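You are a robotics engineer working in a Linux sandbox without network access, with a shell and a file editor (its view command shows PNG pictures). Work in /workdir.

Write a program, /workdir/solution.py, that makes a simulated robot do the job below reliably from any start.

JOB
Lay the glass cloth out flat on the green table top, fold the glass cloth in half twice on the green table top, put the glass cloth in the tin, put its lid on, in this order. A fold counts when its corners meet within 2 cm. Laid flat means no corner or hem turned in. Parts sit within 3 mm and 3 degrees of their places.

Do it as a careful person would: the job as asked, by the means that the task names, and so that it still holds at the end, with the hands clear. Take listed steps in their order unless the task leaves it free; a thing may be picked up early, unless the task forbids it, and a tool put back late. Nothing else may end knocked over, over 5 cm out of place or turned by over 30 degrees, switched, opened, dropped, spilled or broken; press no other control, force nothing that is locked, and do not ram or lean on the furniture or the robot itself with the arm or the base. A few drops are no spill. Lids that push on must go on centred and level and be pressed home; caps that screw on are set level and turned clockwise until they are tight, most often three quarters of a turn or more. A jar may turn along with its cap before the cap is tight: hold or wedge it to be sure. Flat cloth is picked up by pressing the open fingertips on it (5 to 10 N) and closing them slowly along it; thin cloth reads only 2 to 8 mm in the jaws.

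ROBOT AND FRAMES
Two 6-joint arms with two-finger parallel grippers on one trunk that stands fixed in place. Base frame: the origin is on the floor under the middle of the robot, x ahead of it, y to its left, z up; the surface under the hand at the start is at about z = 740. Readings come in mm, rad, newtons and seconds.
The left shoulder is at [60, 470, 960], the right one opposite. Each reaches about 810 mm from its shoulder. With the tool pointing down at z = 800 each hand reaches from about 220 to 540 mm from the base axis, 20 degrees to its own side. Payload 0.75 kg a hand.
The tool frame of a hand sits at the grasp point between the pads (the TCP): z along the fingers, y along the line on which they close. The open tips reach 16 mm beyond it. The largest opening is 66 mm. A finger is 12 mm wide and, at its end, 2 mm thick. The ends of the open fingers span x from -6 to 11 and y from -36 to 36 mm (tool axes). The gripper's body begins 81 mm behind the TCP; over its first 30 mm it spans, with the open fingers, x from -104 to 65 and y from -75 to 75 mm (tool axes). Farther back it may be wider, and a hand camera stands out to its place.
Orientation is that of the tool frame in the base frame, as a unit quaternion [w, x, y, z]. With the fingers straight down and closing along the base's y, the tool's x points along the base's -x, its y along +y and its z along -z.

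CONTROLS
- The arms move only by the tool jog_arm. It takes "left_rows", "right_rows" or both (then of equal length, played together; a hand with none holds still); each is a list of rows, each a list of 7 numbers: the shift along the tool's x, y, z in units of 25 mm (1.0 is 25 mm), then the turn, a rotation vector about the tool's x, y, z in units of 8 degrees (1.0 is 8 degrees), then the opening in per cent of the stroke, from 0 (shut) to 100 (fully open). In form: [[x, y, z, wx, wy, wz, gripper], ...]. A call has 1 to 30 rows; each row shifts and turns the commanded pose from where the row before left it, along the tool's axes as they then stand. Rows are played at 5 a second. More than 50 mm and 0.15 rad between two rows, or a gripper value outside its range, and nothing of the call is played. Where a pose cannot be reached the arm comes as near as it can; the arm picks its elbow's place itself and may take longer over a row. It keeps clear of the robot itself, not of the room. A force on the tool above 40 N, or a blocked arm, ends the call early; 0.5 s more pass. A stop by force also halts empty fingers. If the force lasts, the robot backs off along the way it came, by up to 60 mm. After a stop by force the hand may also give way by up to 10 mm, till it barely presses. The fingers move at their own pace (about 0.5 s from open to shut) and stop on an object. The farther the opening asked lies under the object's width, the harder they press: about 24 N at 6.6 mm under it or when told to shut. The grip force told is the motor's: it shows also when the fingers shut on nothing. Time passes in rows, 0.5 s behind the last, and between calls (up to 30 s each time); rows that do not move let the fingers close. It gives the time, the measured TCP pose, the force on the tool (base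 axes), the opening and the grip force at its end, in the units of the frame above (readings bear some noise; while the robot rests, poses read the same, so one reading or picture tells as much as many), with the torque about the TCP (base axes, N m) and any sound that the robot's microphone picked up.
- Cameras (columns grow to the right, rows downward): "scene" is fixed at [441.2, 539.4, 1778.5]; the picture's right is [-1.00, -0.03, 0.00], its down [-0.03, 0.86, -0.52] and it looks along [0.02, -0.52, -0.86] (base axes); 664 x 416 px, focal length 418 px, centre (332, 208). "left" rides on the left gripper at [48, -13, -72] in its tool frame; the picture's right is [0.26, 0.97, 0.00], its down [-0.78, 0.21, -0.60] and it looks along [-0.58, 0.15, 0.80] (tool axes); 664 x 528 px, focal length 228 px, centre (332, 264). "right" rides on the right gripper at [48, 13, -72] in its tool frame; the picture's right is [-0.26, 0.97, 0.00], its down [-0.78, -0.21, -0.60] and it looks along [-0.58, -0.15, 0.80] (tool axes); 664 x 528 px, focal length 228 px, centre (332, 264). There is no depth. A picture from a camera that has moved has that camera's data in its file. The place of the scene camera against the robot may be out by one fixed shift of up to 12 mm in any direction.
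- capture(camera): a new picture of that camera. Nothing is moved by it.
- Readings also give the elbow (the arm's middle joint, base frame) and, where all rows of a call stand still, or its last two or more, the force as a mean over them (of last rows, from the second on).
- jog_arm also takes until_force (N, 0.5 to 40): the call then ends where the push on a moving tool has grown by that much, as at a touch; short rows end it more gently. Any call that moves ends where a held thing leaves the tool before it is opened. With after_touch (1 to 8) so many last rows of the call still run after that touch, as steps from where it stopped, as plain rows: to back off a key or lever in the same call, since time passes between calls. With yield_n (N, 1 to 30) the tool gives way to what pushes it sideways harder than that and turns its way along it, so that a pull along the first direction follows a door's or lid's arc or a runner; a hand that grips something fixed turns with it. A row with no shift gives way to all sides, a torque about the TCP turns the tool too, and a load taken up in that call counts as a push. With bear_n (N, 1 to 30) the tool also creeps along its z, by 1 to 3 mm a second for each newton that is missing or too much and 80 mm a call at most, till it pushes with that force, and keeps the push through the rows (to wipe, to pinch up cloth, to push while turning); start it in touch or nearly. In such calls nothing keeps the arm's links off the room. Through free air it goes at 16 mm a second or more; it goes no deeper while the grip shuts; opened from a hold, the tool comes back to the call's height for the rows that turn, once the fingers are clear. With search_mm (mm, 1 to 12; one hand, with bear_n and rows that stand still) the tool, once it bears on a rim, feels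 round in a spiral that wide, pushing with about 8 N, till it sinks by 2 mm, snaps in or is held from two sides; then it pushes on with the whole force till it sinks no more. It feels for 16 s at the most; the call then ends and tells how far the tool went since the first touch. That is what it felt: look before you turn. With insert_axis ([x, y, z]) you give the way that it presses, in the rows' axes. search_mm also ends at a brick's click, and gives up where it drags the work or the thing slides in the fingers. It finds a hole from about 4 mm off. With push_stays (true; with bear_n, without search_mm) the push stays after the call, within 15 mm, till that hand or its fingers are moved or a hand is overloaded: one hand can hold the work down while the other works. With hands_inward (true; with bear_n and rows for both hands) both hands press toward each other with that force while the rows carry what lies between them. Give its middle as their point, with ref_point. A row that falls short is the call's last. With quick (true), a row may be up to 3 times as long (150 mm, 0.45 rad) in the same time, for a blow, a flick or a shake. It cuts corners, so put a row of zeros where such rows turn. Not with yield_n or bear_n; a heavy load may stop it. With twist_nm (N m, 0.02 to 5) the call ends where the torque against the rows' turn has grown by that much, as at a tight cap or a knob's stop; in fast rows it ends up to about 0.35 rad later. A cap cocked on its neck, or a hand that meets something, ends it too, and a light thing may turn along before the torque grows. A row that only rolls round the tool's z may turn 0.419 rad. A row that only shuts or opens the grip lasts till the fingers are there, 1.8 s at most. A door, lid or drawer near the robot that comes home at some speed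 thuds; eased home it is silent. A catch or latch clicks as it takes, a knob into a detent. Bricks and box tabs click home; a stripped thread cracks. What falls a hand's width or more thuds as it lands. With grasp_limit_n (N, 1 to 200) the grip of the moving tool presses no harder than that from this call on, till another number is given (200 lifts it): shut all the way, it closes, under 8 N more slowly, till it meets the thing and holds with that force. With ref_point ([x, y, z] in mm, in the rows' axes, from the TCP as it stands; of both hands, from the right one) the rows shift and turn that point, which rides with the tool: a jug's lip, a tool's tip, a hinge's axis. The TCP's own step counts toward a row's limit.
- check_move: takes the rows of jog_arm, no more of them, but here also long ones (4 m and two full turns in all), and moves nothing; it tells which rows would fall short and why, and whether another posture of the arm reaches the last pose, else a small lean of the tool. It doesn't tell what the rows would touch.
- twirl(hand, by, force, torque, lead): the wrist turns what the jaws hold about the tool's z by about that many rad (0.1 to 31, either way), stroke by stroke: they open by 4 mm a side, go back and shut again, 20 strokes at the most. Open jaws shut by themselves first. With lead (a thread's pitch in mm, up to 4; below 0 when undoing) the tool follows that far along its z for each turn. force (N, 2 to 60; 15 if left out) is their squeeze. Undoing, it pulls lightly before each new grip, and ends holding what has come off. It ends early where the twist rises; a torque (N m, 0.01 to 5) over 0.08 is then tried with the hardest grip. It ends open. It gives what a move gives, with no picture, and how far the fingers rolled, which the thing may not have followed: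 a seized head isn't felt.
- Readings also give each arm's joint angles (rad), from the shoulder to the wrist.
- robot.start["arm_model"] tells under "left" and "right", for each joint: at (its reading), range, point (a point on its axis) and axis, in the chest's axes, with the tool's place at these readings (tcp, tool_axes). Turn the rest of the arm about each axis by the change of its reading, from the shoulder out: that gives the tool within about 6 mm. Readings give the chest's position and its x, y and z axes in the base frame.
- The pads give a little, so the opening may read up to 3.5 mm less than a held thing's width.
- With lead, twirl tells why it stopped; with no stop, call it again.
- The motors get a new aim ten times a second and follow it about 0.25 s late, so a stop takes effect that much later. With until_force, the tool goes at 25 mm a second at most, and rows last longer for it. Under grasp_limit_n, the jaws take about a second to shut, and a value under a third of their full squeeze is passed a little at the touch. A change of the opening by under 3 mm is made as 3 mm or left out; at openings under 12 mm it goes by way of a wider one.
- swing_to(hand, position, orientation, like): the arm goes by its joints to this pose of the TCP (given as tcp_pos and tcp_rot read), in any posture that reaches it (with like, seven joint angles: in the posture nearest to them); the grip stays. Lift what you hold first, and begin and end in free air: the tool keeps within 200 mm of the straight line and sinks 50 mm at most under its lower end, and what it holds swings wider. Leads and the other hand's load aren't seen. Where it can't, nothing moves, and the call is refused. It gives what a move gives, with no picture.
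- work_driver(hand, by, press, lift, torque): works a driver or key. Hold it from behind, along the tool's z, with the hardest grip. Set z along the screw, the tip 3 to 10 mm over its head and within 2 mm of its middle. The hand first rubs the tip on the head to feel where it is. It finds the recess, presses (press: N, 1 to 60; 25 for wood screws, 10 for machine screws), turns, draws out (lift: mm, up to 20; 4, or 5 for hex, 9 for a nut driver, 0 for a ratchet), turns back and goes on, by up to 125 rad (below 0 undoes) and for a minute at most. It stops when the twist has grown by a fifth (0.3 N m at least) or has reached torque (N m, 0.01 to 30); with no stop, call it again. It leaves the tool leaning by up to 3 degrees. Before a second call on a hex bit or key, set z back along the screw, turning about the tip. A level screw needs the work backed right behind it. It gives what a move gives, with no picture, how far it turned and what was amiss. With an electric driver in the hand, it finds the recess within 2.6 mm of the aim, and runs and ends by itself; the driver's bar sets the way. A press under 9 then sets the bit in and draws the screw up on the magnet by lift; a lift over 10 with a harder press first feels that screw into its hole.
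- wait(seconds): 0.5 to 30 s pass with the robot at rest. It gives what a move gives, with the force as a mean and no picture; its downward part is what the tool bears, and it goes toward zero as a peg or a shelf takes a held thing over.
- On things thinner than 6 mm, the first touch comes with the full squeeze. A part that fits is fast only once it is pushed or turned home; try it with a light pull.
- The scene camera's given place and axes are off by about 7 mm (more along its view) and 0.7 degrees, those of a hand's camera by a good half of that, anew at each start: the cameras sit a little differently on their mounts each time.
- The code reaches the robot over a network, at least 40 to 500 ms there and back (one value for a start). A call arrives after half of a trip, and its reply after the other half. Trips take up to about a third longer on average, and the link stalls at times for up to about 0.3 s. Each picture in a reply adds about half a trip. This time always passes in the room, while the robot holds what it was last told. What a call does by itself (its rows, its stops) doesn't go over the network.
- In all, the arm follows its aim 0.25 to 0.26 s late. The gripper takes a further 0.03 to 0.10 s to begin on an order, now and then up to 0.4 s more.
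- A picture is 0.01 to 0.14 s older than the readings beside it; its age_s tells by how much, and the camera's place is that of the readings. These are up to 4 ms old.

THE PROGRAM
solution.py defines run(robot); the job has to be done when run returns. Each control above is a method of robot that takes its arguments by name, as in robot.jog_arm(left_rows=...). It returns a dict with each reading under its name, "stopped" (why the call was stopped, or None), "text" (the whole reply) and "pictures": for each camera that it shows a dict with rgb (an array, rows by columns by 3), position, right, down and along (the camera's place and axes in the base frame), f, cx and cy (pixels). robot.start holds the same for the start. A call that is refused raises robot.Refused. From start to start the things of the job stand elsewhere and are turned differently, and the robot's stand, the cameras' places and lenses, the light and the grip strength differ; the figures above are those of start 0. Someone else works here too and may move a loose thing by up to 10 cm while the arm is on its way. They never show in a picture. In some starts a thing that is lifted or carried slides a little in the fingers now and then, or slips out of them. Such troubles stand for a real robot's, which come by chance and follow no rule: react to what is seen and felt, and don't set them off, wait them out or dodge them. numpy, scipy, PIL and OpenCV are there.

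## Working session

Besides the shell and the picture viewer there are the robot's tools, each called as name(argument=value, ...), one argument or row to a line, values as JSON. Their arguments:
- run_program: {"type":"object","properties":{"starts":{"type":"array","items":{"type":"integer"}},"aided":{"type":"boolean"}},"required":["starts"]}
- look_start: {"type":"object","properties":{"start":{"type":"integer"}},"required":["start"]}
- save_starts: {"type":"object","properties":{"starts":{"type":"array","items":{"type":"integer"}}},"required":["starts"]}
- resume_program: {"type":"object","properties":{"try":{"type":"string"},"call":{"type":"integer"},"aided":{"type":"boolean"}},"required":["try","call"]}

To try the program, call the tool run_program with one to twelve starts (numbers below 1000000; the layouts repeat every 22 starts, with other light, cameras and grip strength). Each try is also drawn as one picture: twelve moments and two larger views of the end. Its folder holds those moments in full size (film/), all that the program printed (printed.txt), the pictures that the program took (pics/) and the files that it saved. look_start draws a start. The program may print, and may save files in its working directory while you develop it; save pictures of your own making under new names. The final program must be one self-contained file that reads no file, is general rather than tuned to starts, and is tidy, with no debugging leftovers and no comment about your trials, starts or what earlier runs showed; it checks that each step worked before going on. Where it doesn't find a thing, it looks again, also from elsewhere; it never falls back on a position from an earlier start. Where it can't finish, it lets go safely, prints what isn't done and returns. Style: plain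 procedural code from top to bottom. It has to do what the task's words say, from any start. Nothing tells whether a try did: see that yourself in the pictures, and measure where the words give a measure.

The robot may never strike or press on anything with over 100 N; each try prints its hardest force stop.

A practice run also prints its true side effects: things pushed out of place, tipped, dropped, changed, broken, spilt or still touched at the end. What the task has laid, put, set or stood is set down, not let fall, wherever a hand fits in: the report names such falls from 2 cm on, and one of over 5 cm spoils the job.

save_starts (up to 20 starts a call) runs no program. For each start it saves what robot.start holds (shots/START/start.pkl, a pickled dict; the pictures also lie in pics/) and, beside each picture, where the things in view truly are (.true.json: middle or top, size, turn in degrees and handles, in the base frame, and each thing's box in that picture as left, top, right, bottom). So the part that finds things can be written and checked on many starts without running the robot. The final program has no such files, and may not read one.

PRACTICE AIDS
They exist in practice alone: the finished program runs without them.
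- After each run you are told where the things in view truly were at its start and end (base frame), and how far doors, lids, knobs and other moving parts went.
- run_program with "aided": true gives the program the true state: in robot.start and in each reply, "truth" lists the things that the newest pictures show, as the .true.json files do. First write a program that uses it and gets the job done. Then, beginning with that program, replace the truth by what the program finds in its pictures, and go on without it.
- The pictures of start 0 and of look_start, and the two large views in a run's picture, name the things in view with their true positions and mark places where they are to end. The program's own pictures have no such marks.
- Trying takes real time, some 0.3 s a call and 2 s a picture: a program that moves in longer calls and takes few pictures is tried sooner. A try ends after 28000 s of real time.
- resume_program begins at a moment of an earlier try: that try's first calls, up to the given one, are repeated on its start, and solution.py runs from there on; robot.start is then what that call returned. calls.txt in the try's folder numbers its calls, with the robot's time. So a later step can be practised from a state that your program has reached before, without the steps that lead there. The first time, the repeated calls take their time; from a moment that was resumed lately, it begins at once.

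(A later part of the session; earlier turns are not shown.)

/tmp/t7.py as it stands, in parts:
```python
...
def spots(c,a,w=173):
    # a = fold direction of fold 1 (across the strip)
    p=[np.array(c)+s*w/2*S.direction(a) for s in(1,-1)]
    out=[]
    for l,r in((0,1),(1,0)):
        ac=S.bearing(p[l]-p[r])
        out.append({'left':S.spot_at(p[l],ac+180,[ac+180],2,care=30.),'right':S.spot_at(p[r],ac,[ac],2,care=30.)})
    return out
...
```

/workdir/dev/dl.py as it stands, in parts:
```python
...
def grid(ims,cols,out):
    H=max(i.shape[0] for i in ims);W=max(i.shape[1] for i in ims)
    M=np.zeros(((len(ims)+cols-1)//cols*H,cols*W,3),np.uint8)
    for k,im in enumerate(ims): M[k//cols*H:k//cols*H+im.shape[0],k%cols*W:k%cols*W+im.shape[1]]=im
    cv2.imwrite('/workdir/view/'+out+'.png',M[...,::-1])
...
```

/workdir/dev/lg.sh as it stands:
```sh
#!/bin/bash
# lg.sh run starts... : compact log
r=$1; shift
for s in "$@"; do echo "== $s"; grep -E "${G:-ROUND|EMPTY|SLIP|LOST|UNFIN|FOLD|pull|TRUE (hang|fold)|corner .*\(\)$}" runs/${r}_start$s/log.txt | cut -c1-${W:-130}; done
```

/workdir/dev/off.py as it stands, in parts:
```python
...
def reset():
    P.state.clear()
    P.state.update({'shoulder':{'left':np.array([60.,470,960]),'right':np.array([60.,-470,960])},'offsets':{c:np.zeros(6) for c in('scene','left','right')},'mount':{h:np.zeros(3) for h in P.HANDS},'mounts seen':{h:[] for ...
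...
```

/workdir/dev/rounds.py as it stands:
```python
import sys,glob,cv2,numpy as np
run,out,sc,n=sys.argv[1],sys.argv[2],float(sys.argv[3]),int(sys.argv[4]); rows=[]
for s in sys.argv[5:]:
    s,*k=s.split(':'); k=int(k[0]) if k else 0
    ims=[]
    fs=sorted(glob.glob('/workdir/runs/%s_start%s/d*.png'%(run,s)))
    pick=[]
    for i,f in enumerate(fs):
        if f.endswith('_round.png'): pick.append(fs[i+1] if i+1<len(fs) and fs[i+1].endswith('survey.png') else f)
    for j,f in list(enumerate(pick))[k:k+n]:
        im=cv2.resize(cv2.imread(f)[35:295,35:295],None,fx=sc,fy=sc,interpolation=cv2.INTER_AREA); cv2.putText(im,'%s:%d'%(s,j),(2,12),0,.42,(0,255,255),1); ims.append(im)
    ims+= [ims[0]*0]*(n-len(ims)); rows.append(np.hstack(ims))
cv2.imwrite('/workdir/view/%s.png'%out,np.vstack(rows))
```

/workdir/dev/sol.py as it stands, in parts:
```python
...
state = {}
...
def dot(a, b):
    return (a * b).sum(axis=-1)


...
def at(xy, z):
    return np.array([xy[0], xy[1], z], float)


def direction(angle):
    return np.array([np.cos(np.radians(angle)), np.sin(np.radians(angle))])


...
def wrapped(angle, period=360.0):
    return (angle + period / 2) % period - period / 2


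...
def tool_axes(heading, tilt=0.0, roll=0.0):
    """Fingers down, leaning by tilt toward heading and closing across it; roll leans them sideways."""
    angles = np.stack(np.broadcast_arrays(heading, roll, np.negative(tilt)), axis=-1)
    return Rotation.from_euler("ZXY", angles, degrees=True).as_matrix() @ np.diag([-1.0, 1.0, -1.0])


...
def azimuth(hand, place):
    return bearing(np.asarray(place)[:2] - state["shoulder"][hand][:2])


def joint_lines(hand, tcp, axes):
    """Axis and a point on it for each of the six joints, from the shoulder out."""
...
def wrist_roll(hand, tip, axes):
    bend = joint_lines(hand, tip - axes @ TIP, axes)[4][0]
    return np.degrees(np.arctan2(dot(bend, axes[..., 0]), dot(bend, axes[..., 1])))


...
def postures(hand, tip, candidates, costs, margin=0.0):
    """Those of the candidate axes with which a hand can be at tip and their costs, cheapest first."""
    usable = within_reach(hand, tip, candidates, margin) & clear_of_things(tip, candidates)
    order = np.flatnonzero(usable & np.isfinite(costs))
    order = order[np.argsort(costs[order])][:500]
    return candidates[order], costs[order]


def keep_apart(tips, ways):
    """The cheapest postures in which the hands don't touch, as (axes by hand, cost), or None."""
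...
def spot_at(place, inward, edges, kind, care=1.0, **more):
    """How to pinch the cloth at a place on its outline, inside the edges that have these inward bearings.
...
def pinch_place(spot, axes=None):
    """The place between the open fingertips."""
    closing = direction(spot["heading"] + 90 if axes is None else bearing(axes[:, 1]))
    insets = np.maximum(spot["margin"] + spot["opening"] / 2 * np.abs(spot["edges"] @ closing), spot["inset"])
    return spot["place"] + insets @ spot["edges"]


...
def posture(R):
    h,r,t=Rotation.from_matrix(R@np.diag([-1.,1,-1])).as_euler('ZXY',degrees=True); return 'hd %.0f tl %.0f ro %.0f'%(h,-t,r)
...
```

```bash
cd /workdir; cat > /tmp/pp.py <<'E'
import sys; sys.path.insert(0,'/workdir/dev')
from off import *
reset(); P.state['tin']=np.array([410,-380,0.])
def plan(spots,wt):
    turn, tilt = (g.ravel() for g in np.meshgrid(np.arange(-180, 180, 5), np.arange(-40, 53, 4)))
    tips, ways = {}, {}
    for hand, spot in spots.items():
        tips[hand] = P.at(P.pinch_place(spot), 740)
        heading = spot["heading"] + turn
        costs = (wt[hand]*(tilt ** 2 / 30 + 0.3 * np.abs(tilt)) + spot["care"] * np.abs(P.wrapped(turn, 180)) + 0.15 * np.maximum(np.abs(P.wrapped(heading - P.azimuth(hand, tips[hand]))) - 75, 0))
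        roll = spot["dip"] * spot["edges"][0] @ P.direction(heading + 90)
        ways[hand] = P.postures(hand, tips[hand], P.tool_axes(heading, tilt, roll), costs, 12)
    r=P.keep_apart(tips, ways)
    return r and ({h:(P.posture(a),round(float(np.degrees(np.arccos(P.dot(P.joint_lines(h,tips[h]-a@P.TIP,a)[3][0],a[:,2]))))),round(float(P.wrist_roll(h,tips[h],a)))) for h,a in r[0].items()},round(r[1]))
for x in (285,330,380):
  for y in (-40,0,60):
    sp={'left':P.spot_at(np.array([x,y+87.]),-45,[0,-90],'strip',care=5.),'right':P.spot_at(np.array([x,y-87.]),45,[0,90],'strip',care=5.)}
    print(x,y,plan(sp,{'left':8,'right':1}))
    sp['right']=P.spot_at(np.array([x,y-87.]),45,[90,0],'strip',care=5.)
    print('   cross',plan(sp,{'left':8,'right':1}))
E
python3 /tmp/pp.py
```

```text
285 -40 ({'left': ('hd 80 tl -0 ro -6', 48, -147), 'right': ('hd 90 tl 24 ro -6', 13, -90)}, 108)
   cross ({'left': ('hd 80 tl -0 ro -6', 48, -147), 'right': ('hd -0 tl -20 ro 6', 58, 32)}, 100)
285 0 ({'left': ('hd 85 tl -4 ro -6', 38, -148), 'right': ('hd 90 tl 28 ro -6', 13, -97)}, 90)
   cross ({'left': ('hd 85 tl -4 ro -6', 38, -148), 'right': ('hd -0 tl -20 ro 6', 62, 37)}, 91)
285 60 ({'left': ('hd 90 tl -4 ro -6', 31, -150), 'right': ('hd 90 tl 28 ro -6', 15, -68)}, 66)
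   cross ({'left': ('hd 90 tl -4 ro -6', 31, -150), 'right': ('hd -0 tl -20 ro 6', 69, 44)}, 71)
330 -40 ({'left': ('hd 85 tl -0 ro -6', 52, -147), 'right': ('hd 90 tl 28 ro -6', 18, -106)}, 79)
   cross ({'left': ('hd 85 tl -0 ro -6', 52, -147), 'right': ('hd -0 tl -20 ro 6', 64, 31)}, 82)
330 0 ({'left': ('hd 90 tl -4 ro -6', 41, -148), 'right': ('hd 90 tl 28 ro -6', 18, -91)}, 66)
   cross ({'left': ('hd 90 tl -4 ro -6', 41, -148), 'right': ('hd -0 tl -20 ro 6', 68, 36)}, 71)
330 60 ({'left': ('hd 90 tl -0 ro -6', 39, -148), 'right': ('hd 90 tl 32 ro -6', 18, -87)}, 53)
   cross ({'left': ('hd 90 tl -0 ro -6', 39, -148), 'right': ('hd -0 tl -24 ro 6', 81, 42)}, 63)
380 -40 ({'left': ('hd 90 tl -0 ro -6', 57, -147), 'right': ('hd 90 tl 32 ro -6', 23, -113)}, 54)
   cross ({'left': ('hd 90 tl -0 ro -6', 57, -147), 'right': ('hd -0 tl -24 ro 6', 77, 30)}, 63)
380 0 ({'left': ('hd 90 tl -0 ro -6', 51, -145), 'right': ('hd 90 tl 32 ro -6', 23, -101)}, 53)
   cross ({'left': ('hd 90 tl -0 ro -6', 51, -145), 'right': ('hd -0 tl -24 ro 6', 82, 35)}, 63)
380 60 ({'left': ('hd 90 tl -0 ro -6', 43, -141), 'right': ('hd 90 tl 32 ro -6', 24, -83)}, 53)
   cross ({'left': ('hd 90 tl -8 ro -6', 34, -132), 'right': ('hd -5 tl -12 ro 6', 72, 48)}, 104)
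```

```bash
cd /workdir; G='TRIAL|ENDS (out|near|laid|opened|up|swept)|lower|AIM|JUDGE 2|SLIPPED' W=170 dev/lg.sh 043 0 2 3 5 6 7 9 10 13; python3 - <<'E'
import glob,cv2,sys
sys.path.insert(0,'dev'); import dl
fs=sorted(glob.glob('runs/043_start*/d*lower.png')); ims=[]
for f in fs:
    im=cv2.imread(f); cv2.putText(im,f.split('start')[1],(2,12),0,.45,(0,255,255),1); ims.append(im[...,::-1])
dl.grid(ims,5,'a'); print(len(fs))
E
```

```text
== 0
201.5 TRIAL S up left
248.7 ENDS out [-3.9 15.8 -1.74] [-4.9 15.8 -0.74] hp 1.41 lp 72.1 low [240.0 22.0 741.0] [275.0 85.0 741.0] g (2.30 2.70)
248.7 lower [240.1 -9.0] 0.23 (-5.8 27.3)
256.8 ENDS out [-4.2 15.7 -2.24] [-4.2 15.7 -0.24] hp 2.00 lp 68.5 low [236.0 21.0 741.0] [269.0 81.0 741.0] g (2.30 2.70)
256.8 lower [237.3 -9.0] 1.20 (-7.8 25.8)
262.9 ENDS near [-4.6 13.6 0.06] [-4.6 13.6 2.06] hp 2.00 lp 68.9 low [219.0 21.0 741.0] [247.0 84.0 742.0] g (2.30 2.70)
264.2 ENDS laid [-4.1 13.5 0.20] [-2.14 8.5 13.2] hp 14.1 lp 68.9 low [218.0 20.0 741.0] [246.0 83.0 741.0] g (2.30 2.70)
264.2 AIM [252.3 -2.21] 1.20 114.0 [3.9 -3.5 -0.00] ([-5.0 -1.33 -1.20] [4.2 2.05 5.8])
271.5 ENDS opened [-4.8 22.3 -9.5] [2.24 22.3 7.5] hp 18.4 lp 68.0 low [225.0 23.0 742.0] [257.0 83.0 741.0] g (31.9 32.7)
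272.9 ENDS up [-4.4 23.4 -45.8] [-10.4 18.4 -30.8] hp 16.9 lp 68.9 low [224.0 24.0 742.0] [256.0 85.0 741.0] g (32.3 32.7)
283.6 JUDGE 2 True 68.9
== 2
315.7 TRIAL S up left
362.6 ENDS out [-2.62 17.3 -1.66] [-3.6 17.3 -0.66] hp 1.41 lp 18.9 low [287.0 123.0 757.0] [287.0 133.0 741.0] g (3.5 2.70)
362.6 lower [261.1 0.69] -7.6 ()
372.9 ENDS out [-3.2 16.7 -1.70] [-4.2 17.7 -0.70] hp 1.73 lp 18.9 low [274.0 120.0 757.0] [274.0 130.0 741.0] g (3.5 2.70)
372.9 lower [253.1 0.69] -4.7 ()
372.9 SLIPPED left=([517.2 71.3 888.7] 3.5) right=([511.8 -65.2 885.7] 2.70)
388.6 JUDGE 2 False 232.0
== 3
215.0 TRIAL G sweep left
237.6 ENDS out [-40.2 -105.0 -143.4] [-7.2 20.0 -3.4] hp 190.6 lp 11.4 low [554.0 99.0 741.0] [546.0 106.0 745.0] g (2.30 1.70)
237.6 lower [552.5 5.2] 2.86 (-12.9 -15.8)
243.6 ENDS near [-125.1 -114.6 16.2] [-9.1 20.4 -5.8] hp 179.3 lp 11.4 low [554.0 99.0 741.0] [546.0 106.0 745.0] g (2.30 1.70)
245.1 ENDS laid [-126.1 -116.6 24.5] [-9.1 20.4 -5.5] hp 182.6 lp 7.8 low [555.0 100.0 741.0] [550.0 106.0 741.0] g (2.30 1.70)
245.1 AIM [548.6 16.9] 2.86 140.8 [4.2 1.24 0.00] ([-1.98 -2.62 -1.53] [-2.67 4.7 -2.85])
247.9 ENDS opened [-124.7 -116.8 28.0] [-0.65 22.2 12.0] hp 187.0 lp 7.9 low [555.0 102.0 741.0] [550.0 108.0 742.0] g (32.2 31.6)
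250.8 ENDS swept [-148.6 -163.1 -40.5] [-26.6 -19.1 -53.5] hp 189.2 lp 7.1 low [555.0 104.0 741.0] [550.0 109.0 741.0] g (32.2 31.6)
260.6 JUDGE 2 True 192.0
== 5
383.8 TRIAL G up left
407.8 ENDS out [-74.6 -80.0 -127.4] [-6.6 17.0 -1.36] hp 172.9 lp 3.2 low [546.0 96.0 749.0] [546.0 97.0 752.0] g (2.30 2.10)
407.8 lower [558.4 4.0] 4.3 (-5.4 -11.3)
413.7 ENDS near [-147.9 -165.0 -8.4] [-10.9 19.0 -2.40] hp 229.5 lp 4.1 low [546.0 96.0 748.0] [546.0 97.0 752.0] g (2.30 2.10)
415.2 ENDS laid [-143.9 -169.2 -1.92] [-10.9 19.8 -2.92] hp 231.1 lp 4.5 low [547.0 96.0 748.0] [547.0 98.0 752.0] g (2.30 2.10)
415.2 AIM [554.6 9.6] 4.3 140.6 [4.8 0.72 0.00] ([-0.50 -2.56 0.92] [-0.60 3.8 -1.48])
417.8 ENDS opened [-144.8 -167.9 4.6] [7.2 20.1 7.6] hp 241.8 lp 3.0 low [546.0 97.0 741.0] [548.0 98.0 743.0] g (32.2 32.0)
419.2 ENDS up [-140.7 -170.9 -23.6] [10.3 18.1 -19.6] hp 241.9 lp 3.0 low [545.0 98.0 741.0] [547.0 99.0 743.0] g (32.2 32.0)
430.0 JUDGE 2 False 241.9
== 6
141.1 TRIAL S up left
173.2 ENDS out [-65.3 -127.5 -131.7] [4.7 18.5 11.3] hp 216.0 lp 178.5 low [221.0 -50.0 743.0] [284.0 117.0 741.0] g (1.60 2.50)
181.7 ENDS out [-77.2 -123.3 -126.2] [5.8 18.7 11.8] hp 214.7 lp 173.7 low [209.0 -41.0 744.0] [274.0 120.0 741.0] g (1.60 2.50)
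181.7 SLIPPED left=([515.2 69.3 889.2] 1.60) right=([516.2 -66.6 888.5] 2.50)
194.9 JUDGE 2 False 330.0
325.4 TRIAL G sweep left
353.6 ENDS out [1.98 15.1 -4.2] [2.98 1.06 15.8] hp 24.4 lp 11.7 low [539.0 116.0 751.0] [540.0 110.0 741.0] g (2.80 5.3)
353.6 lower [542.2 5.2] 5.8 (-29.5 -29.8)
359.9 ENDS near [1.12 14.9 -2.95] [3.1 1.91 18.1] hp 24.8 lp 11.2 low [553.0 116.0 751.0] [552.0 111.0 741.0] g (2.80 5.3)
361.5 ENDS laid [0.87 14.2 -3.6] [2.87 2.23 17.4] hp 24.3 lp 13.6 low [553.0 114.0 754.0] [554.0 110.0 741.0] g (2.80 5.3)
361.5 AIM [538.4 32.0] 5.7 141.2 [4.2 0.21 0.00] ([-2.23 -2.46 0.56] [-0.55 2.84 -0.86])
364.6 ENDS opened [-1.52 12.8 4.0] [3.5 1.79 16.0] hp 17.0 lp 8.8 low [555.0 115.0 748.0] [553.0 110.0 741.0] g (31.9 32.2)
367.2 ENDS swept [17.6 -24.7 -57.9] [32.6 -29.7 -68.9] hp 19.3 lp 5.5 low [556.0 114.0 742.0] [554.0 109.0 741.0] g (31.9 32.2)
377.0 JUDGE 2 False 22.5
397.1 JUDGE 2 False 23.3
489.6 lowered [-2.21 -0.63 7.9] 0.36
== 7
205.2 TRIAL S up left
245.1 ENDS out [-12.8 14.0 -12.6] [-2.82 17.0 -15.6] hp 10.9 lp 18.9 low [292.0 119.0 753.0] [296.0 133.0 741.0] g (3.3 2.30)
245.1 lower [277.4 -2.21] -6.0 ()
255.7 ENDS out [-12.7 13.6 -12.4] [-2.74 16.6 -16.4] hp 11.2 lp 18.9 low [294.0 125.0 753.0] [298.0 139.0 741.0] g (3.3 2.30)
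255.7 lower [277.3 -2.21] -5.3 ()
255.7 SLIPPED left=([513.7 61.4 887.4] 3.3) right=([516.6 -66.6 886.8] 2.30)
272.8 JUDGE 2 False 219.1
500.5 TRIAL G sweep left
538.7 ENDS out [-4.7 17.4 -1.85] [-3.7 18.4 -6.9] hp 5.2 lp 17.5 low [538.0 113.0 743.0] [527.0 105.0 754.0] g (4.0 2.00)
538.7 lower [539.4 5.7] -2.05 (-17.4 -18.9)
547.1 ENDS near [-4.6 18.1 -2.40] [-3.6 19.1 -6.4] hp 4.2 lp 18.8 low [547.0 112.0 742.0] [535.0 104.0 754.0] g (4.0 2.00)
549.5 ENDS laid [-5.7 18.2 -2.32] [-4.7 19.2 -6.3] hp 4.2 lp 13.2 low [549.0 112.0 741.0] [542.0 107.0 751.0] g (4.0 2.00)
549.5 AIM [535.3 21.5] -2.05 136.8 [1.96 -0.33 -0.00] ([-2.05 -1.13 1.32] [0.28 3.1 1.52])
555.0 ENDS opened [-10.9 16.3 11.1] [-8.9 13.3 9.1] hp 4.1 lp 12.6 low [549.0 113.0 741.0] [542.0 110.0 751.0] g (32.0 32.0)
559.4 ENDS swept [12.4 -16.5 -64.5] [-12.6 -24.5 -56.5] hp 27.4 lp 5.0 low [549.0 113.0 741.0] [545.0 113.0 744.0] g (32.0 32.0)
== 9
211.7 TRIAL G sweep left
250.4 ENDS out [-4.3 18.7 -5.7] [-3.3 6.7 12.3] hp 21.7 lp 14.9 low [540.0 78.0 741.0] [539.0 83.0 755.0] g (4.3 1.90)
250.4 lower [536.8 -19.2] -5.8 (-12.3 -16.0)
258.7 ENDS near [-2.63 20.9 -6.6] [-2.63 8.9 10.4] hp 20.8 lp 13.6 low [546.0 78.0 741.0] [545.0 82.0 754.0] g (4.3 1.90)
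261.0 ENDS laid [-3.1 21.8 -6.0] [-3.1 9.8 11.0] hp 20.8 lp 13.5 low [557.0 80.0 741.0] [555.0 83.0 754.0] g (4.6 1.90)
261.0 AIM [532.5 -7.2] -5.8 139.2 [9.6 3.7 0.00] ([-5.5 -8.9 -2.00] [6.1 6.8 0.39])
265.8 ENDS opened [1.18 22.2 12.3] [14.2 15.2 12.3] hp 14.8 lp 8.8 low [552.0 83.0 741.0] [555.0 85.0 749.0] g (31.7 31.9)
270.0 ENDS swept [2.79 -22.0 -54.3] [14.8 -28.0 -60.3] hp 14.7 lp 10.2 low [568.0 80.0 741.0] [569.0 82.0 751.0] g (31.7 31.9)
282.8 JUDGE 2 True 24.3
308.4 JUDGE 2 True 24.2
409.4 lowered [2.50 0.05 6.0] 1.80
== 10
186.9 TRIAL S up left
227.2 ENDS out [-57.8 -100.0 -121.2] [-10.8 13.0 -4.2] hp 169.3 lp 215.6 low [228.0 -51.0 743.0] [311.0 148.0 741.0] g (2.20 2.20)
227.2 lower [238.8 2.67] 7.0 (-29.7)
236.2 ENDS out [-59.3 -103.4 -120.6] [-10.3 13.6 -4.6] hp 171.9 lp 223.8 low [226.0 -57.0 744.0] [311.0 150.0 741.0] g (2.20 2.20)
236.2 lower [238.1 2.67] 5.7 (-30.1)
243.3 ENDS near [155.8 -90.8 -25.8] [-14.2 16.2 0.21] hp 202.5 lp 224.7 low [226.0 -58.0 744.0] [311.0 150.0 741.0] g (2.20 2.20)
245.0 ENDS laid [154.6 -89.5 -20.0] [-13.4 16.5 0.97] hp 199.8 lp 224.7 low [226.0 -58.0 744.0] [311.0 150.0 741.0] g (2.20 2.20)
245.0 AIM [253.3 -28.4] 5.6 134.0 [-2.28 0.51 -0.00] ([3.7 -4.7 6.0] [5.8 4.0 3.6])
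248.6 ENDS opened [155.6 -89.0 -12.9] [-42.4 13.0 -14.9] hp 222.7 lp 223.8 low [226.0 -57.0 741.0] [311.0 150.0 741.0] g (32.2 32.2)
250.4 ENDS up [157.9 -92.5 -52.7] [-40.1 9.5 -54.7] hp 222.7 lp 223.8 low [226.0 -57.0 741.0] [311.0 150.0 741.0] g (32.2 32.2)
258.1 JUDGE 2 False 225.5
309.2 SLIPPED left=([695.0 190.6 1112.0] 1.90) right=([698.8 -192.9 1113.1] 0.00)
== 13
284.6 TRIAL G up left
307.8 ENDS out [-46.4 -87.4 -149.8] [-8.4 27.6 0.24] hp 192.8 lp 8.5 low [564.0 77.0 741.0] [567.0 77.0 749.0] g (1.00 1.80)
307.8 lower [565.9 -5.5] -2.62 (7.3 5.7)
314.5 ENDS near [-164.7 -105.8 -12.5] [-0.74 30.2 3.5] hp 213.7 lp 7.2 low [565.0 77.0 741.0] [569.0 77.0 747.0] g (1.00 1.90)
316.1 ENDS laid [-168.6 -104.3 -0.43] [-0.57 30.7 2.57] hp 215.5 lp 6.4 low [565.0 77.0 741.0] [569.0 77.0 746.0] g (1.00 1.90)
316.1 AIM [561.8 -14.3] -2.62 126.7 [4.7 0.79 0.00] ([-1.11 -3.7 -0.57] [-1.72 3.7 -2.11])
319.0 ENDS opened [-167.7 -106.5 6.5] [2.26 31.5 -1.50] hp 219.1 lp 4.5 low [561.0 78.0 741.0] [565.0 78.0 743.0] g (32.0 31.8)
320.5 ENDS up [-167.2 -109.0 -24.3] [9.8 31.0 -34.3] hp 225.9 lp 3.6 low [564.0 77.0 741.0] [567.0 77.0 743.0] g (32.0 31.8)
331.8 JUDGE 2 True 225.9
17
```

View /workdir/view/a.png

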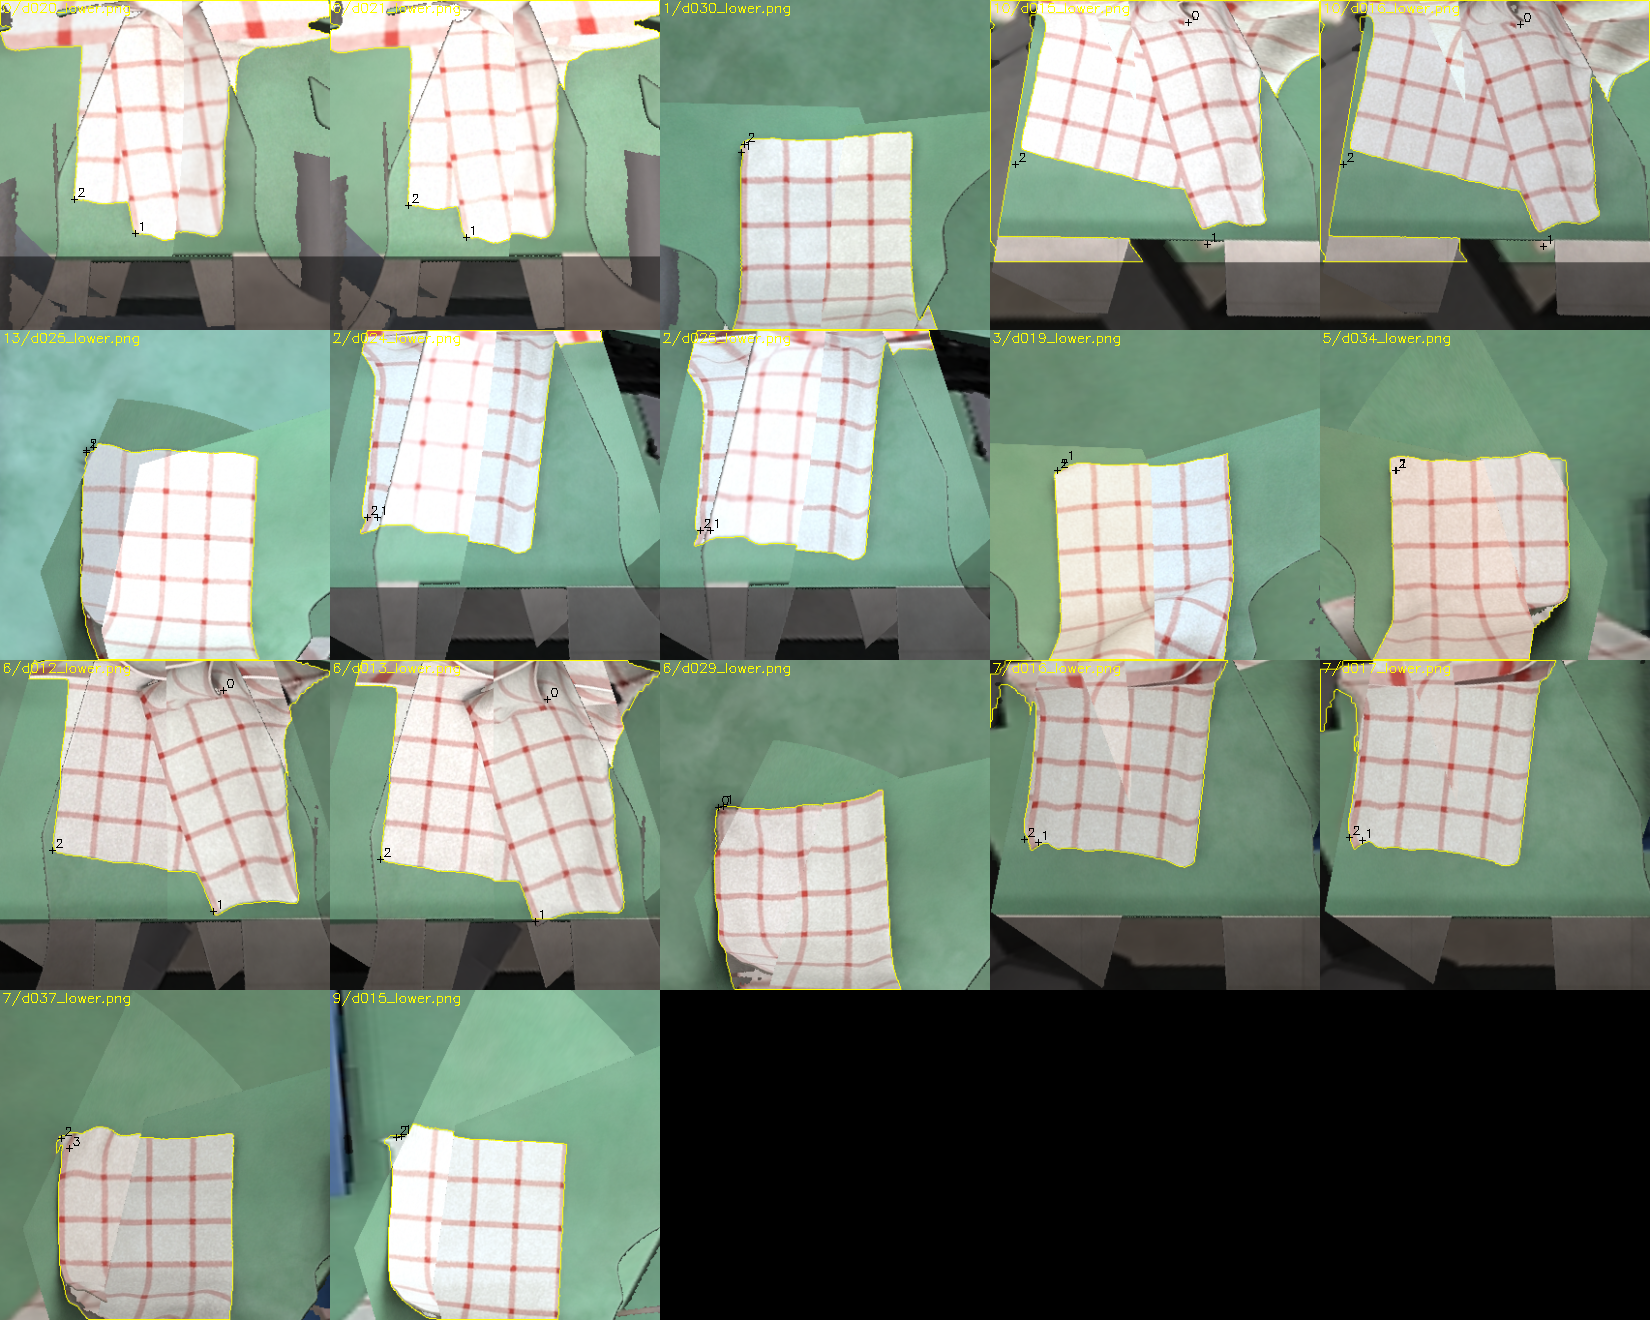

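```bash
cd /workdir; awk '$1+0>=151 && $1+0<=162.2' runs/043_start6/log.txt | cut -c1-150; echo; awk '$1+0>=393 && $1+0<=404.1' runs/043_start5/log.txt | cut -c1-150; echo;  awk '$1+0>=283 && $1+0<=297' runs/042_start0/log.txt | cut -c1-150
```

```text
152.1   . l [301.5 71.8 758.2] lag [1.87 1.62 3.2] hd 86 tl -16 ro -6 F [-1.60 2.40 2.40] g 38.1 w458
152.1   . r [286.4 -70.2 754.7] lag [0.09 -1.85 -0.27] hd -94 tl -20 ro 6 F [-1.50 -2.70 1.90] g 37.8 w458
152.1 landing left=[1.58 -1.32 18.2] right=[0.96 0.18 14.7]
153.9   . l [302.0 68.5 743.8] lag [4.5 -5.2 8.6] hd 87 tl -17 ro -7 F [0.00 -0.70 8.4] g 37.8 w463
153.9   . r [288.0 -69.3 745.7] lag [3.7 2.58 10.4] hd -94 tl -20 ro 7 F [-3.6 -10.0 20.7] g 38.4 w463
153.9 pressed left=([2.40 -1.67 3.8] 4.5) right=([1.69 -0.95 5.7] 16.8)
155.3   . l [302.3 67.4 743.7] lag [6.1 -8.6 12.9] hd 86 tl -18 ro -7 F [-0.60 0.40 13.5] g 37.8 w467
155.3   . r [288.1 -69.3 745.7] lag [3.8 2.58 10.4] hd -94 tl -20 ro 7 F [-4.3 -10.1 20.5] g 38.4 w467
155.3 pressed left=([2.65 -2.82 3.7] 9.9) right=([1.79 -0.95 5.7] 18.6)
157.4   . l [308.8 62.8 742.7] lag [-4.4 -12.1 12.9] hd 86 tl -18 ro -7 F [-4.8 2.80 12.4] g 22.9 w476
157.4   . r [282.9 -67.5 744.4] lag [-18.3 5.4 10.1] hd -92 tl -20 ro 6 F [-17.7 -17.5 29.1] g 26.4 w476
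158.9 LOST stopped in row 1 (right hand): the held thing left the tool; the commanded pose is now the measured one ((left [317.3 73.5 760.5] [321.1 85
158.9   . l [309.2 62.9 742.6] lag [0.00 0.00 0.00] hd 85 tl -18 ro -7 F [-1.70 1.80 3.4] g 13.0 w482
158.9   . r [298.6 -64.2 744.5] lag [0.00 0.00 0.00] hd -93 tl -21 ro 7 F [0.20 0.30 0.50] g 14.9 w482
160.5   . l [310.0 62.2 743.0] lag [0.81 -0.65 0.41] hd 85 tl -18 ro -7 F [0.30 -0.50 2.50] g 1.90 w490
160.5   . r [298.7 -64.1 745.0] lag [0.11 0.06 0.45] hd -93 tl -21 ro 7 F [-0.50 0.70 3.8] g 8.7 w490
160.5 closed left=([10.3 -8.0 2.97] 1.90) right=([12.5 4.2 5.0] 8.7)
162.1   . l [314.0 67.8 748.0] lag [-2.63 -1.21 -6.0] hd 85 tl -17 ro -7 F [2.20 -3.5 -2.50] g 1.90 w496
162.1   . r [301.5 -66.9 751.3] lag [-1.73 2.46 -2.67] hd -93 tl -21 ro 7 F [3.5 4.9 -0.60] g 2.50 w496
162.1 lifted (1.90 2.50)
162.1 TRUE taken open 0.48 top 766.0 ((304 85 745) (632 70 747) (634 71 752) (317 85 761))
162.1 ENDS taken [-10.0 17.2 -3.0] [3.0 17.2 13.0] hp 20.6 lp 5.5 low [632.0 70.0 747.0] [634.0 71.0 752.0] g (1.90 2.50)

393.9   . l [298.1 76.7 760.2] lag [2.66 0.65 5.2] hd 90 tl -16 ro -6 F [-0.30 1.70 2.00] g 38.0 w1316
393.9   . r [287.2 -68.0 757.3] lag [-4.9 -0.08 2.32] hd 90 tl 24 ro -6 F [-2.30 -2.80 1.10] g 38.0 w1316
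393.9 landing left=[1.27 -2.62 20.2] right=[0.86 -0.58 17.3]
395.6   . l [299.7 74.4 747.0] lag [6.4 -5.2 11.7] hd 91 tl -17 ro -7 F [-0.10 0.50 7.5] g 38.0 w1320
395.6   . r [288.3 -65.8 743.6] lag [-1.68 5.7 8.4] hd 90 tl 25 ro -6 F [-0.50 -3.9 10.1] g 38.2 w1320
395.6 pressed left=([4.3 -1.70 7.0] 5.5) right=([-3.7 2.11 3.6] 7.4)
398.2 LOST stopped in row 5 (right hand): the held thing left the tool; the commanded pose is now the measured one ((left [303.4 80.9 757.1] [306.9 90
398.2   . l [306.8 70.0 745.8] lag [0.00 0.00 0.00] hd 90 tl -17 ro -7 F [-0.60 0.30 3.6] g 23.7 w1335
398.2   . r [287.5 -62.6 742.7] lag [0.00 0.00 0.00] hd 92 tl 24 ro -5 F [-0.10 -0.80 3.7] g 23.0 w1335
399.7   . l [307.4 69.9 745.8] lag [-2.97 -9.7 11.5] hd 90 tl -19 ro -7 F [-4.6 2.80 12.0] g 23.9 w1342
399.7   . r [291.3 -62.0 742.5] lag [-15.7 9.5 8.3] hd 93 tl 25 ro -5 F [-9.1 -4.8 11.0] g 23.5 w1342
401.1 LOST stopped in row 1 (right hand): the held thing left the tool; the commanded pose is now the measured one ((left [304.4 80.6 756.6] [306.7 90
401.1   . l [308.0 69.6 745.6] lag [0.00 0.00 0.00] hd 89 tl -19 ro -7 F [-1.20 -0.40 1.70] g 12.2 w1348
401.1   . r [306.4 -65.2 742.8] lag [0.00 0.00 0.00] hd 92 tl 25 ro -6 F [-0.30 0.00 2.60] g 13.6 w1348
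402.6   . l [308.6 69.8 745.7] lag [0.57 0.28 0.13] hd 90 tl -19 ro -7 F [1.10 -1.00 0.30] g 2.30 w1356
402.6   . r [307.3 -64.1 743.5] lag [0.98 1.09 0.71] hd 92 tl 25 ro -6 F [1.50 1.30 1.40] g 2.10 w1356
402.6 closed left=([13.2 -6.2 5.7] 2.30) right=([15.3 3.8 3.5] 2.10)
404.0   . l [310.8 74.0 749.0] lag [-1.63 -2.13 -5.0] hd 89 tl -18 ro -7 F [2.50 -4.6 -4.0] g 2.30 w1361
404.0   . r [306.4 -66.6 747.9] lag [-2.68 1.42 -6.1] hd 93 tl 25 ro -6 F [2.50 3.4 -3.2] g 2.10 w1361
404.0 lifted (2.30 2.10)
404.0 TRUE taken open 0.48 top 763.0 ((285 87 741) (630 85 748) (631 87 752) (303 91 746))
404.0 ENDS taken [-25.8 13.0 -8.0] [-7.8 17.0 -2.96] hp 19.1 lp 4.6 low [630.0 85.0 748.0] [631.0 87.0 752.0] g (2.30 2.10)

283.8   . l [339.1 54.8 743.6] lag [4.5 -4.1 9.4] hd 77 tl -1 ro -1 F [0.30 -0.20 5.4] g 35.3 w796
283.8   . r [280.3 -79.4 746.0] lag [6.2 6.3 10.3] hd 84 tl 29 ro -1 F [-3.3 -4.4 14.8] g 35.7 w796
283.8 pressed left=([1.96 -0.26 3.6] 1.98) right=([4.4 2.98 6.0] 12.8)
285.2   . l [339.9 54.1 743.3] lag [7.0 -7.2 13.7] hd 77 tl -1 ro -1 F [1.70 -1.30 12.5] g 35.3 w801
285.2   . r [280.6 -79.3 745.9] lag [6.5 6.4 10.2] hd 84 tl 29 ro -1 F [-3.2 -3.6 14.2] g 35.7 w801
285.2 pressed left=([2.81 -0.99 3.3] 9.7) right=([4.6 3.1 5.9] 12.5)
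287.5   . l [347.3 49.0 743.4] lag [-1.24 -8.6 14.8] hd 77 tl -1 ro -1 F [-5.0 4.7 12.6] g 23.9 w815
287.5   . r [290.5 -77.4 745.6] lag [0.76 9.9 11.0] hd 85 tl 29 ro -1 F [-5.0 -2.70 15.9] g 23.6 w815
288.5   . l [349.5 48.6 743.6] lag [0.90 -9.1 15.0] hd 77 tl -1 ro -1 F [-4.7 4.3 11.1] g 13.7 w819
288.5   . r [294.4 -78.0 746.1] lag [4.7 9.2 11.5] hd 85 tl 29 ro -1 F [-4.3 -3.2 15.3] g 13.3 w819
294.5   . l [351.1 48.2 743.5] lag [2.52 -9.4 14.9] hd 77 tl -1 ro -1 F [-0.50 -0.40 12.1] g 4.6 w841
294.5   . r [297.1 -78.0 746.2] lag [7.3 9.3 11.5] hd 84 tl 29 ro -2 F [-3.1 -2.90 14.7] g 7.2 w841
294.5 closed left=([14.0 -6.9 3.5] 4.6) right=([21.1 4.4 6.2] 7.2)
296.2   . l [348.7 51.2 749.9] lag [-4.1 -0.26 -4.1] hd 77 tl 0 ro 0 F [-2.30 1.40 -0.50] g 4.2 w849
296.2   . r [293.8 -84.7 747.0] lag [2.20 -0.68 -7.0] hd 84 tl 27 ro -0 F [0.60 2.30 -2.20] g 6.8 w849
296.2 lifted (4.2 6.8)
296.2 TRUE taken open 0.43 top 772.0 ((345 62 747) (613 23 741) (616 23 750) (345 64 753))
296.2 ENDS taken held-tip [-3.7 10.8 -2.91] [-3.7 12.8 3.1] heldpair 6.3 lowpair 9.5 low [613.0 23.0 741.0] [616.0 23.0 750.0] grips (4.2 6.8)
```

```bash
cd /workdir; G='ROUND|options|pull|TURN|slide|lay |EMPTY|SLIP|UNFIN|TRUE tin |JUDGE' W=150 dev/lg.sh 043 4 16 | grep -v options | head -80; python3 dev/rounds.py 043 a 0.6 12 4 16 5 7
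```

```text
== 4
  7.4 TRUE tin lid (438.0 262.0 757.0) -104.0 tilt 0
 13.1 TRUE tin (410.0 -380.0 765.0) -90.0 tilt 0
 15.7 TRUE tin (410.0 -380.0 765.0) -90.0 tilt 0
 19.9 TRUE tin lid (438.0 262.0 757.0) -104.0 tilt 0
 32.8 TRUE tin lid (396.0 232.0 757.0) -106.0 tilt 0
 35.4 TRUE tin lid (396.0 232.0 757.0) -106.0 tilt 0
 51.2 TRUE tin lid (589.0 350.0 757.0) -90.0 tilt 0
 56.2 ROUND 0 0 area 0.29
 56.2 pull left [387.8 7.8] [365.2 135.9]
 97.3 ROUND 0 1 area 0.45
128.8 lay 700.0 268.0
147.2 ROUND 0 2 area 0.66
147.2 pull right [578.6 -92.6] [513.6 -205.2]
182.4 ROUND 0 3 area 0.78
182.4 TURN [435.5 -24.3] -152.1
182.4 UNFINISHED the cloth is out of reach
188.3 TRUE tin (410.0 -380.0 765.0) -90.0 tilt 0
188.3 TRUE tin lid (589.0 350.0 757.0) -90.0 tilt 0
== 16
  7.9 TRUE tin lid (415.0 484.0 757.0) 57.0 tilt 0
 13.1 TRUE tin (410.0 -180.0 765.0) -90.0 tilt 0
 17.0 TRUE tin lid (415.0 484.0 757.0) 57.0 tilt 0
 32.2 TRUE tin lid (591.0 540.0 757.0) 92.0 tilt 0
 38.2 ROUND 0 0 area 0.25
 38.2 pull left [485.1 49.3] [584.7 -34.2]
 65.0 EMPTY (left)
 81.8 EMPTY (left)
120.7 ROUND 0 1 area 0.32
162.2 lay 640.0 268.0
185.9 ROUND 0 2 area 0.82
224.6 lay 660.0 268.0
242.3 ROUND 0 3 area 1.03
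242.3 TURN [435.6 171.3] 176.3
242.3 slide left=[435.6 171.3] 176.3
270.3 ROUND 0 4 area 0.56
318.0 lay 660.0 268.0
336.4 ROUND 0 5 area 1.03
385.3 ROUND 1 5 area 0.53
385.3 JUDGE 1 True 24.2
410.6 EMPTY (right)
437.6 lay 640.0 268.0
461.1 ROUND 0 6 area 0.51
506.7 lay 680.0 268.0
530.2 ROUND 0 6 area 0.78
530.2 UNFINISHED debug time limit
535.8 TRUE tin (429.0 -184.0 765.0) -95.0 tilt 0
535.8 TRUE tin lid (591.0 540.0 757.0) 92.0 tilt 0
```

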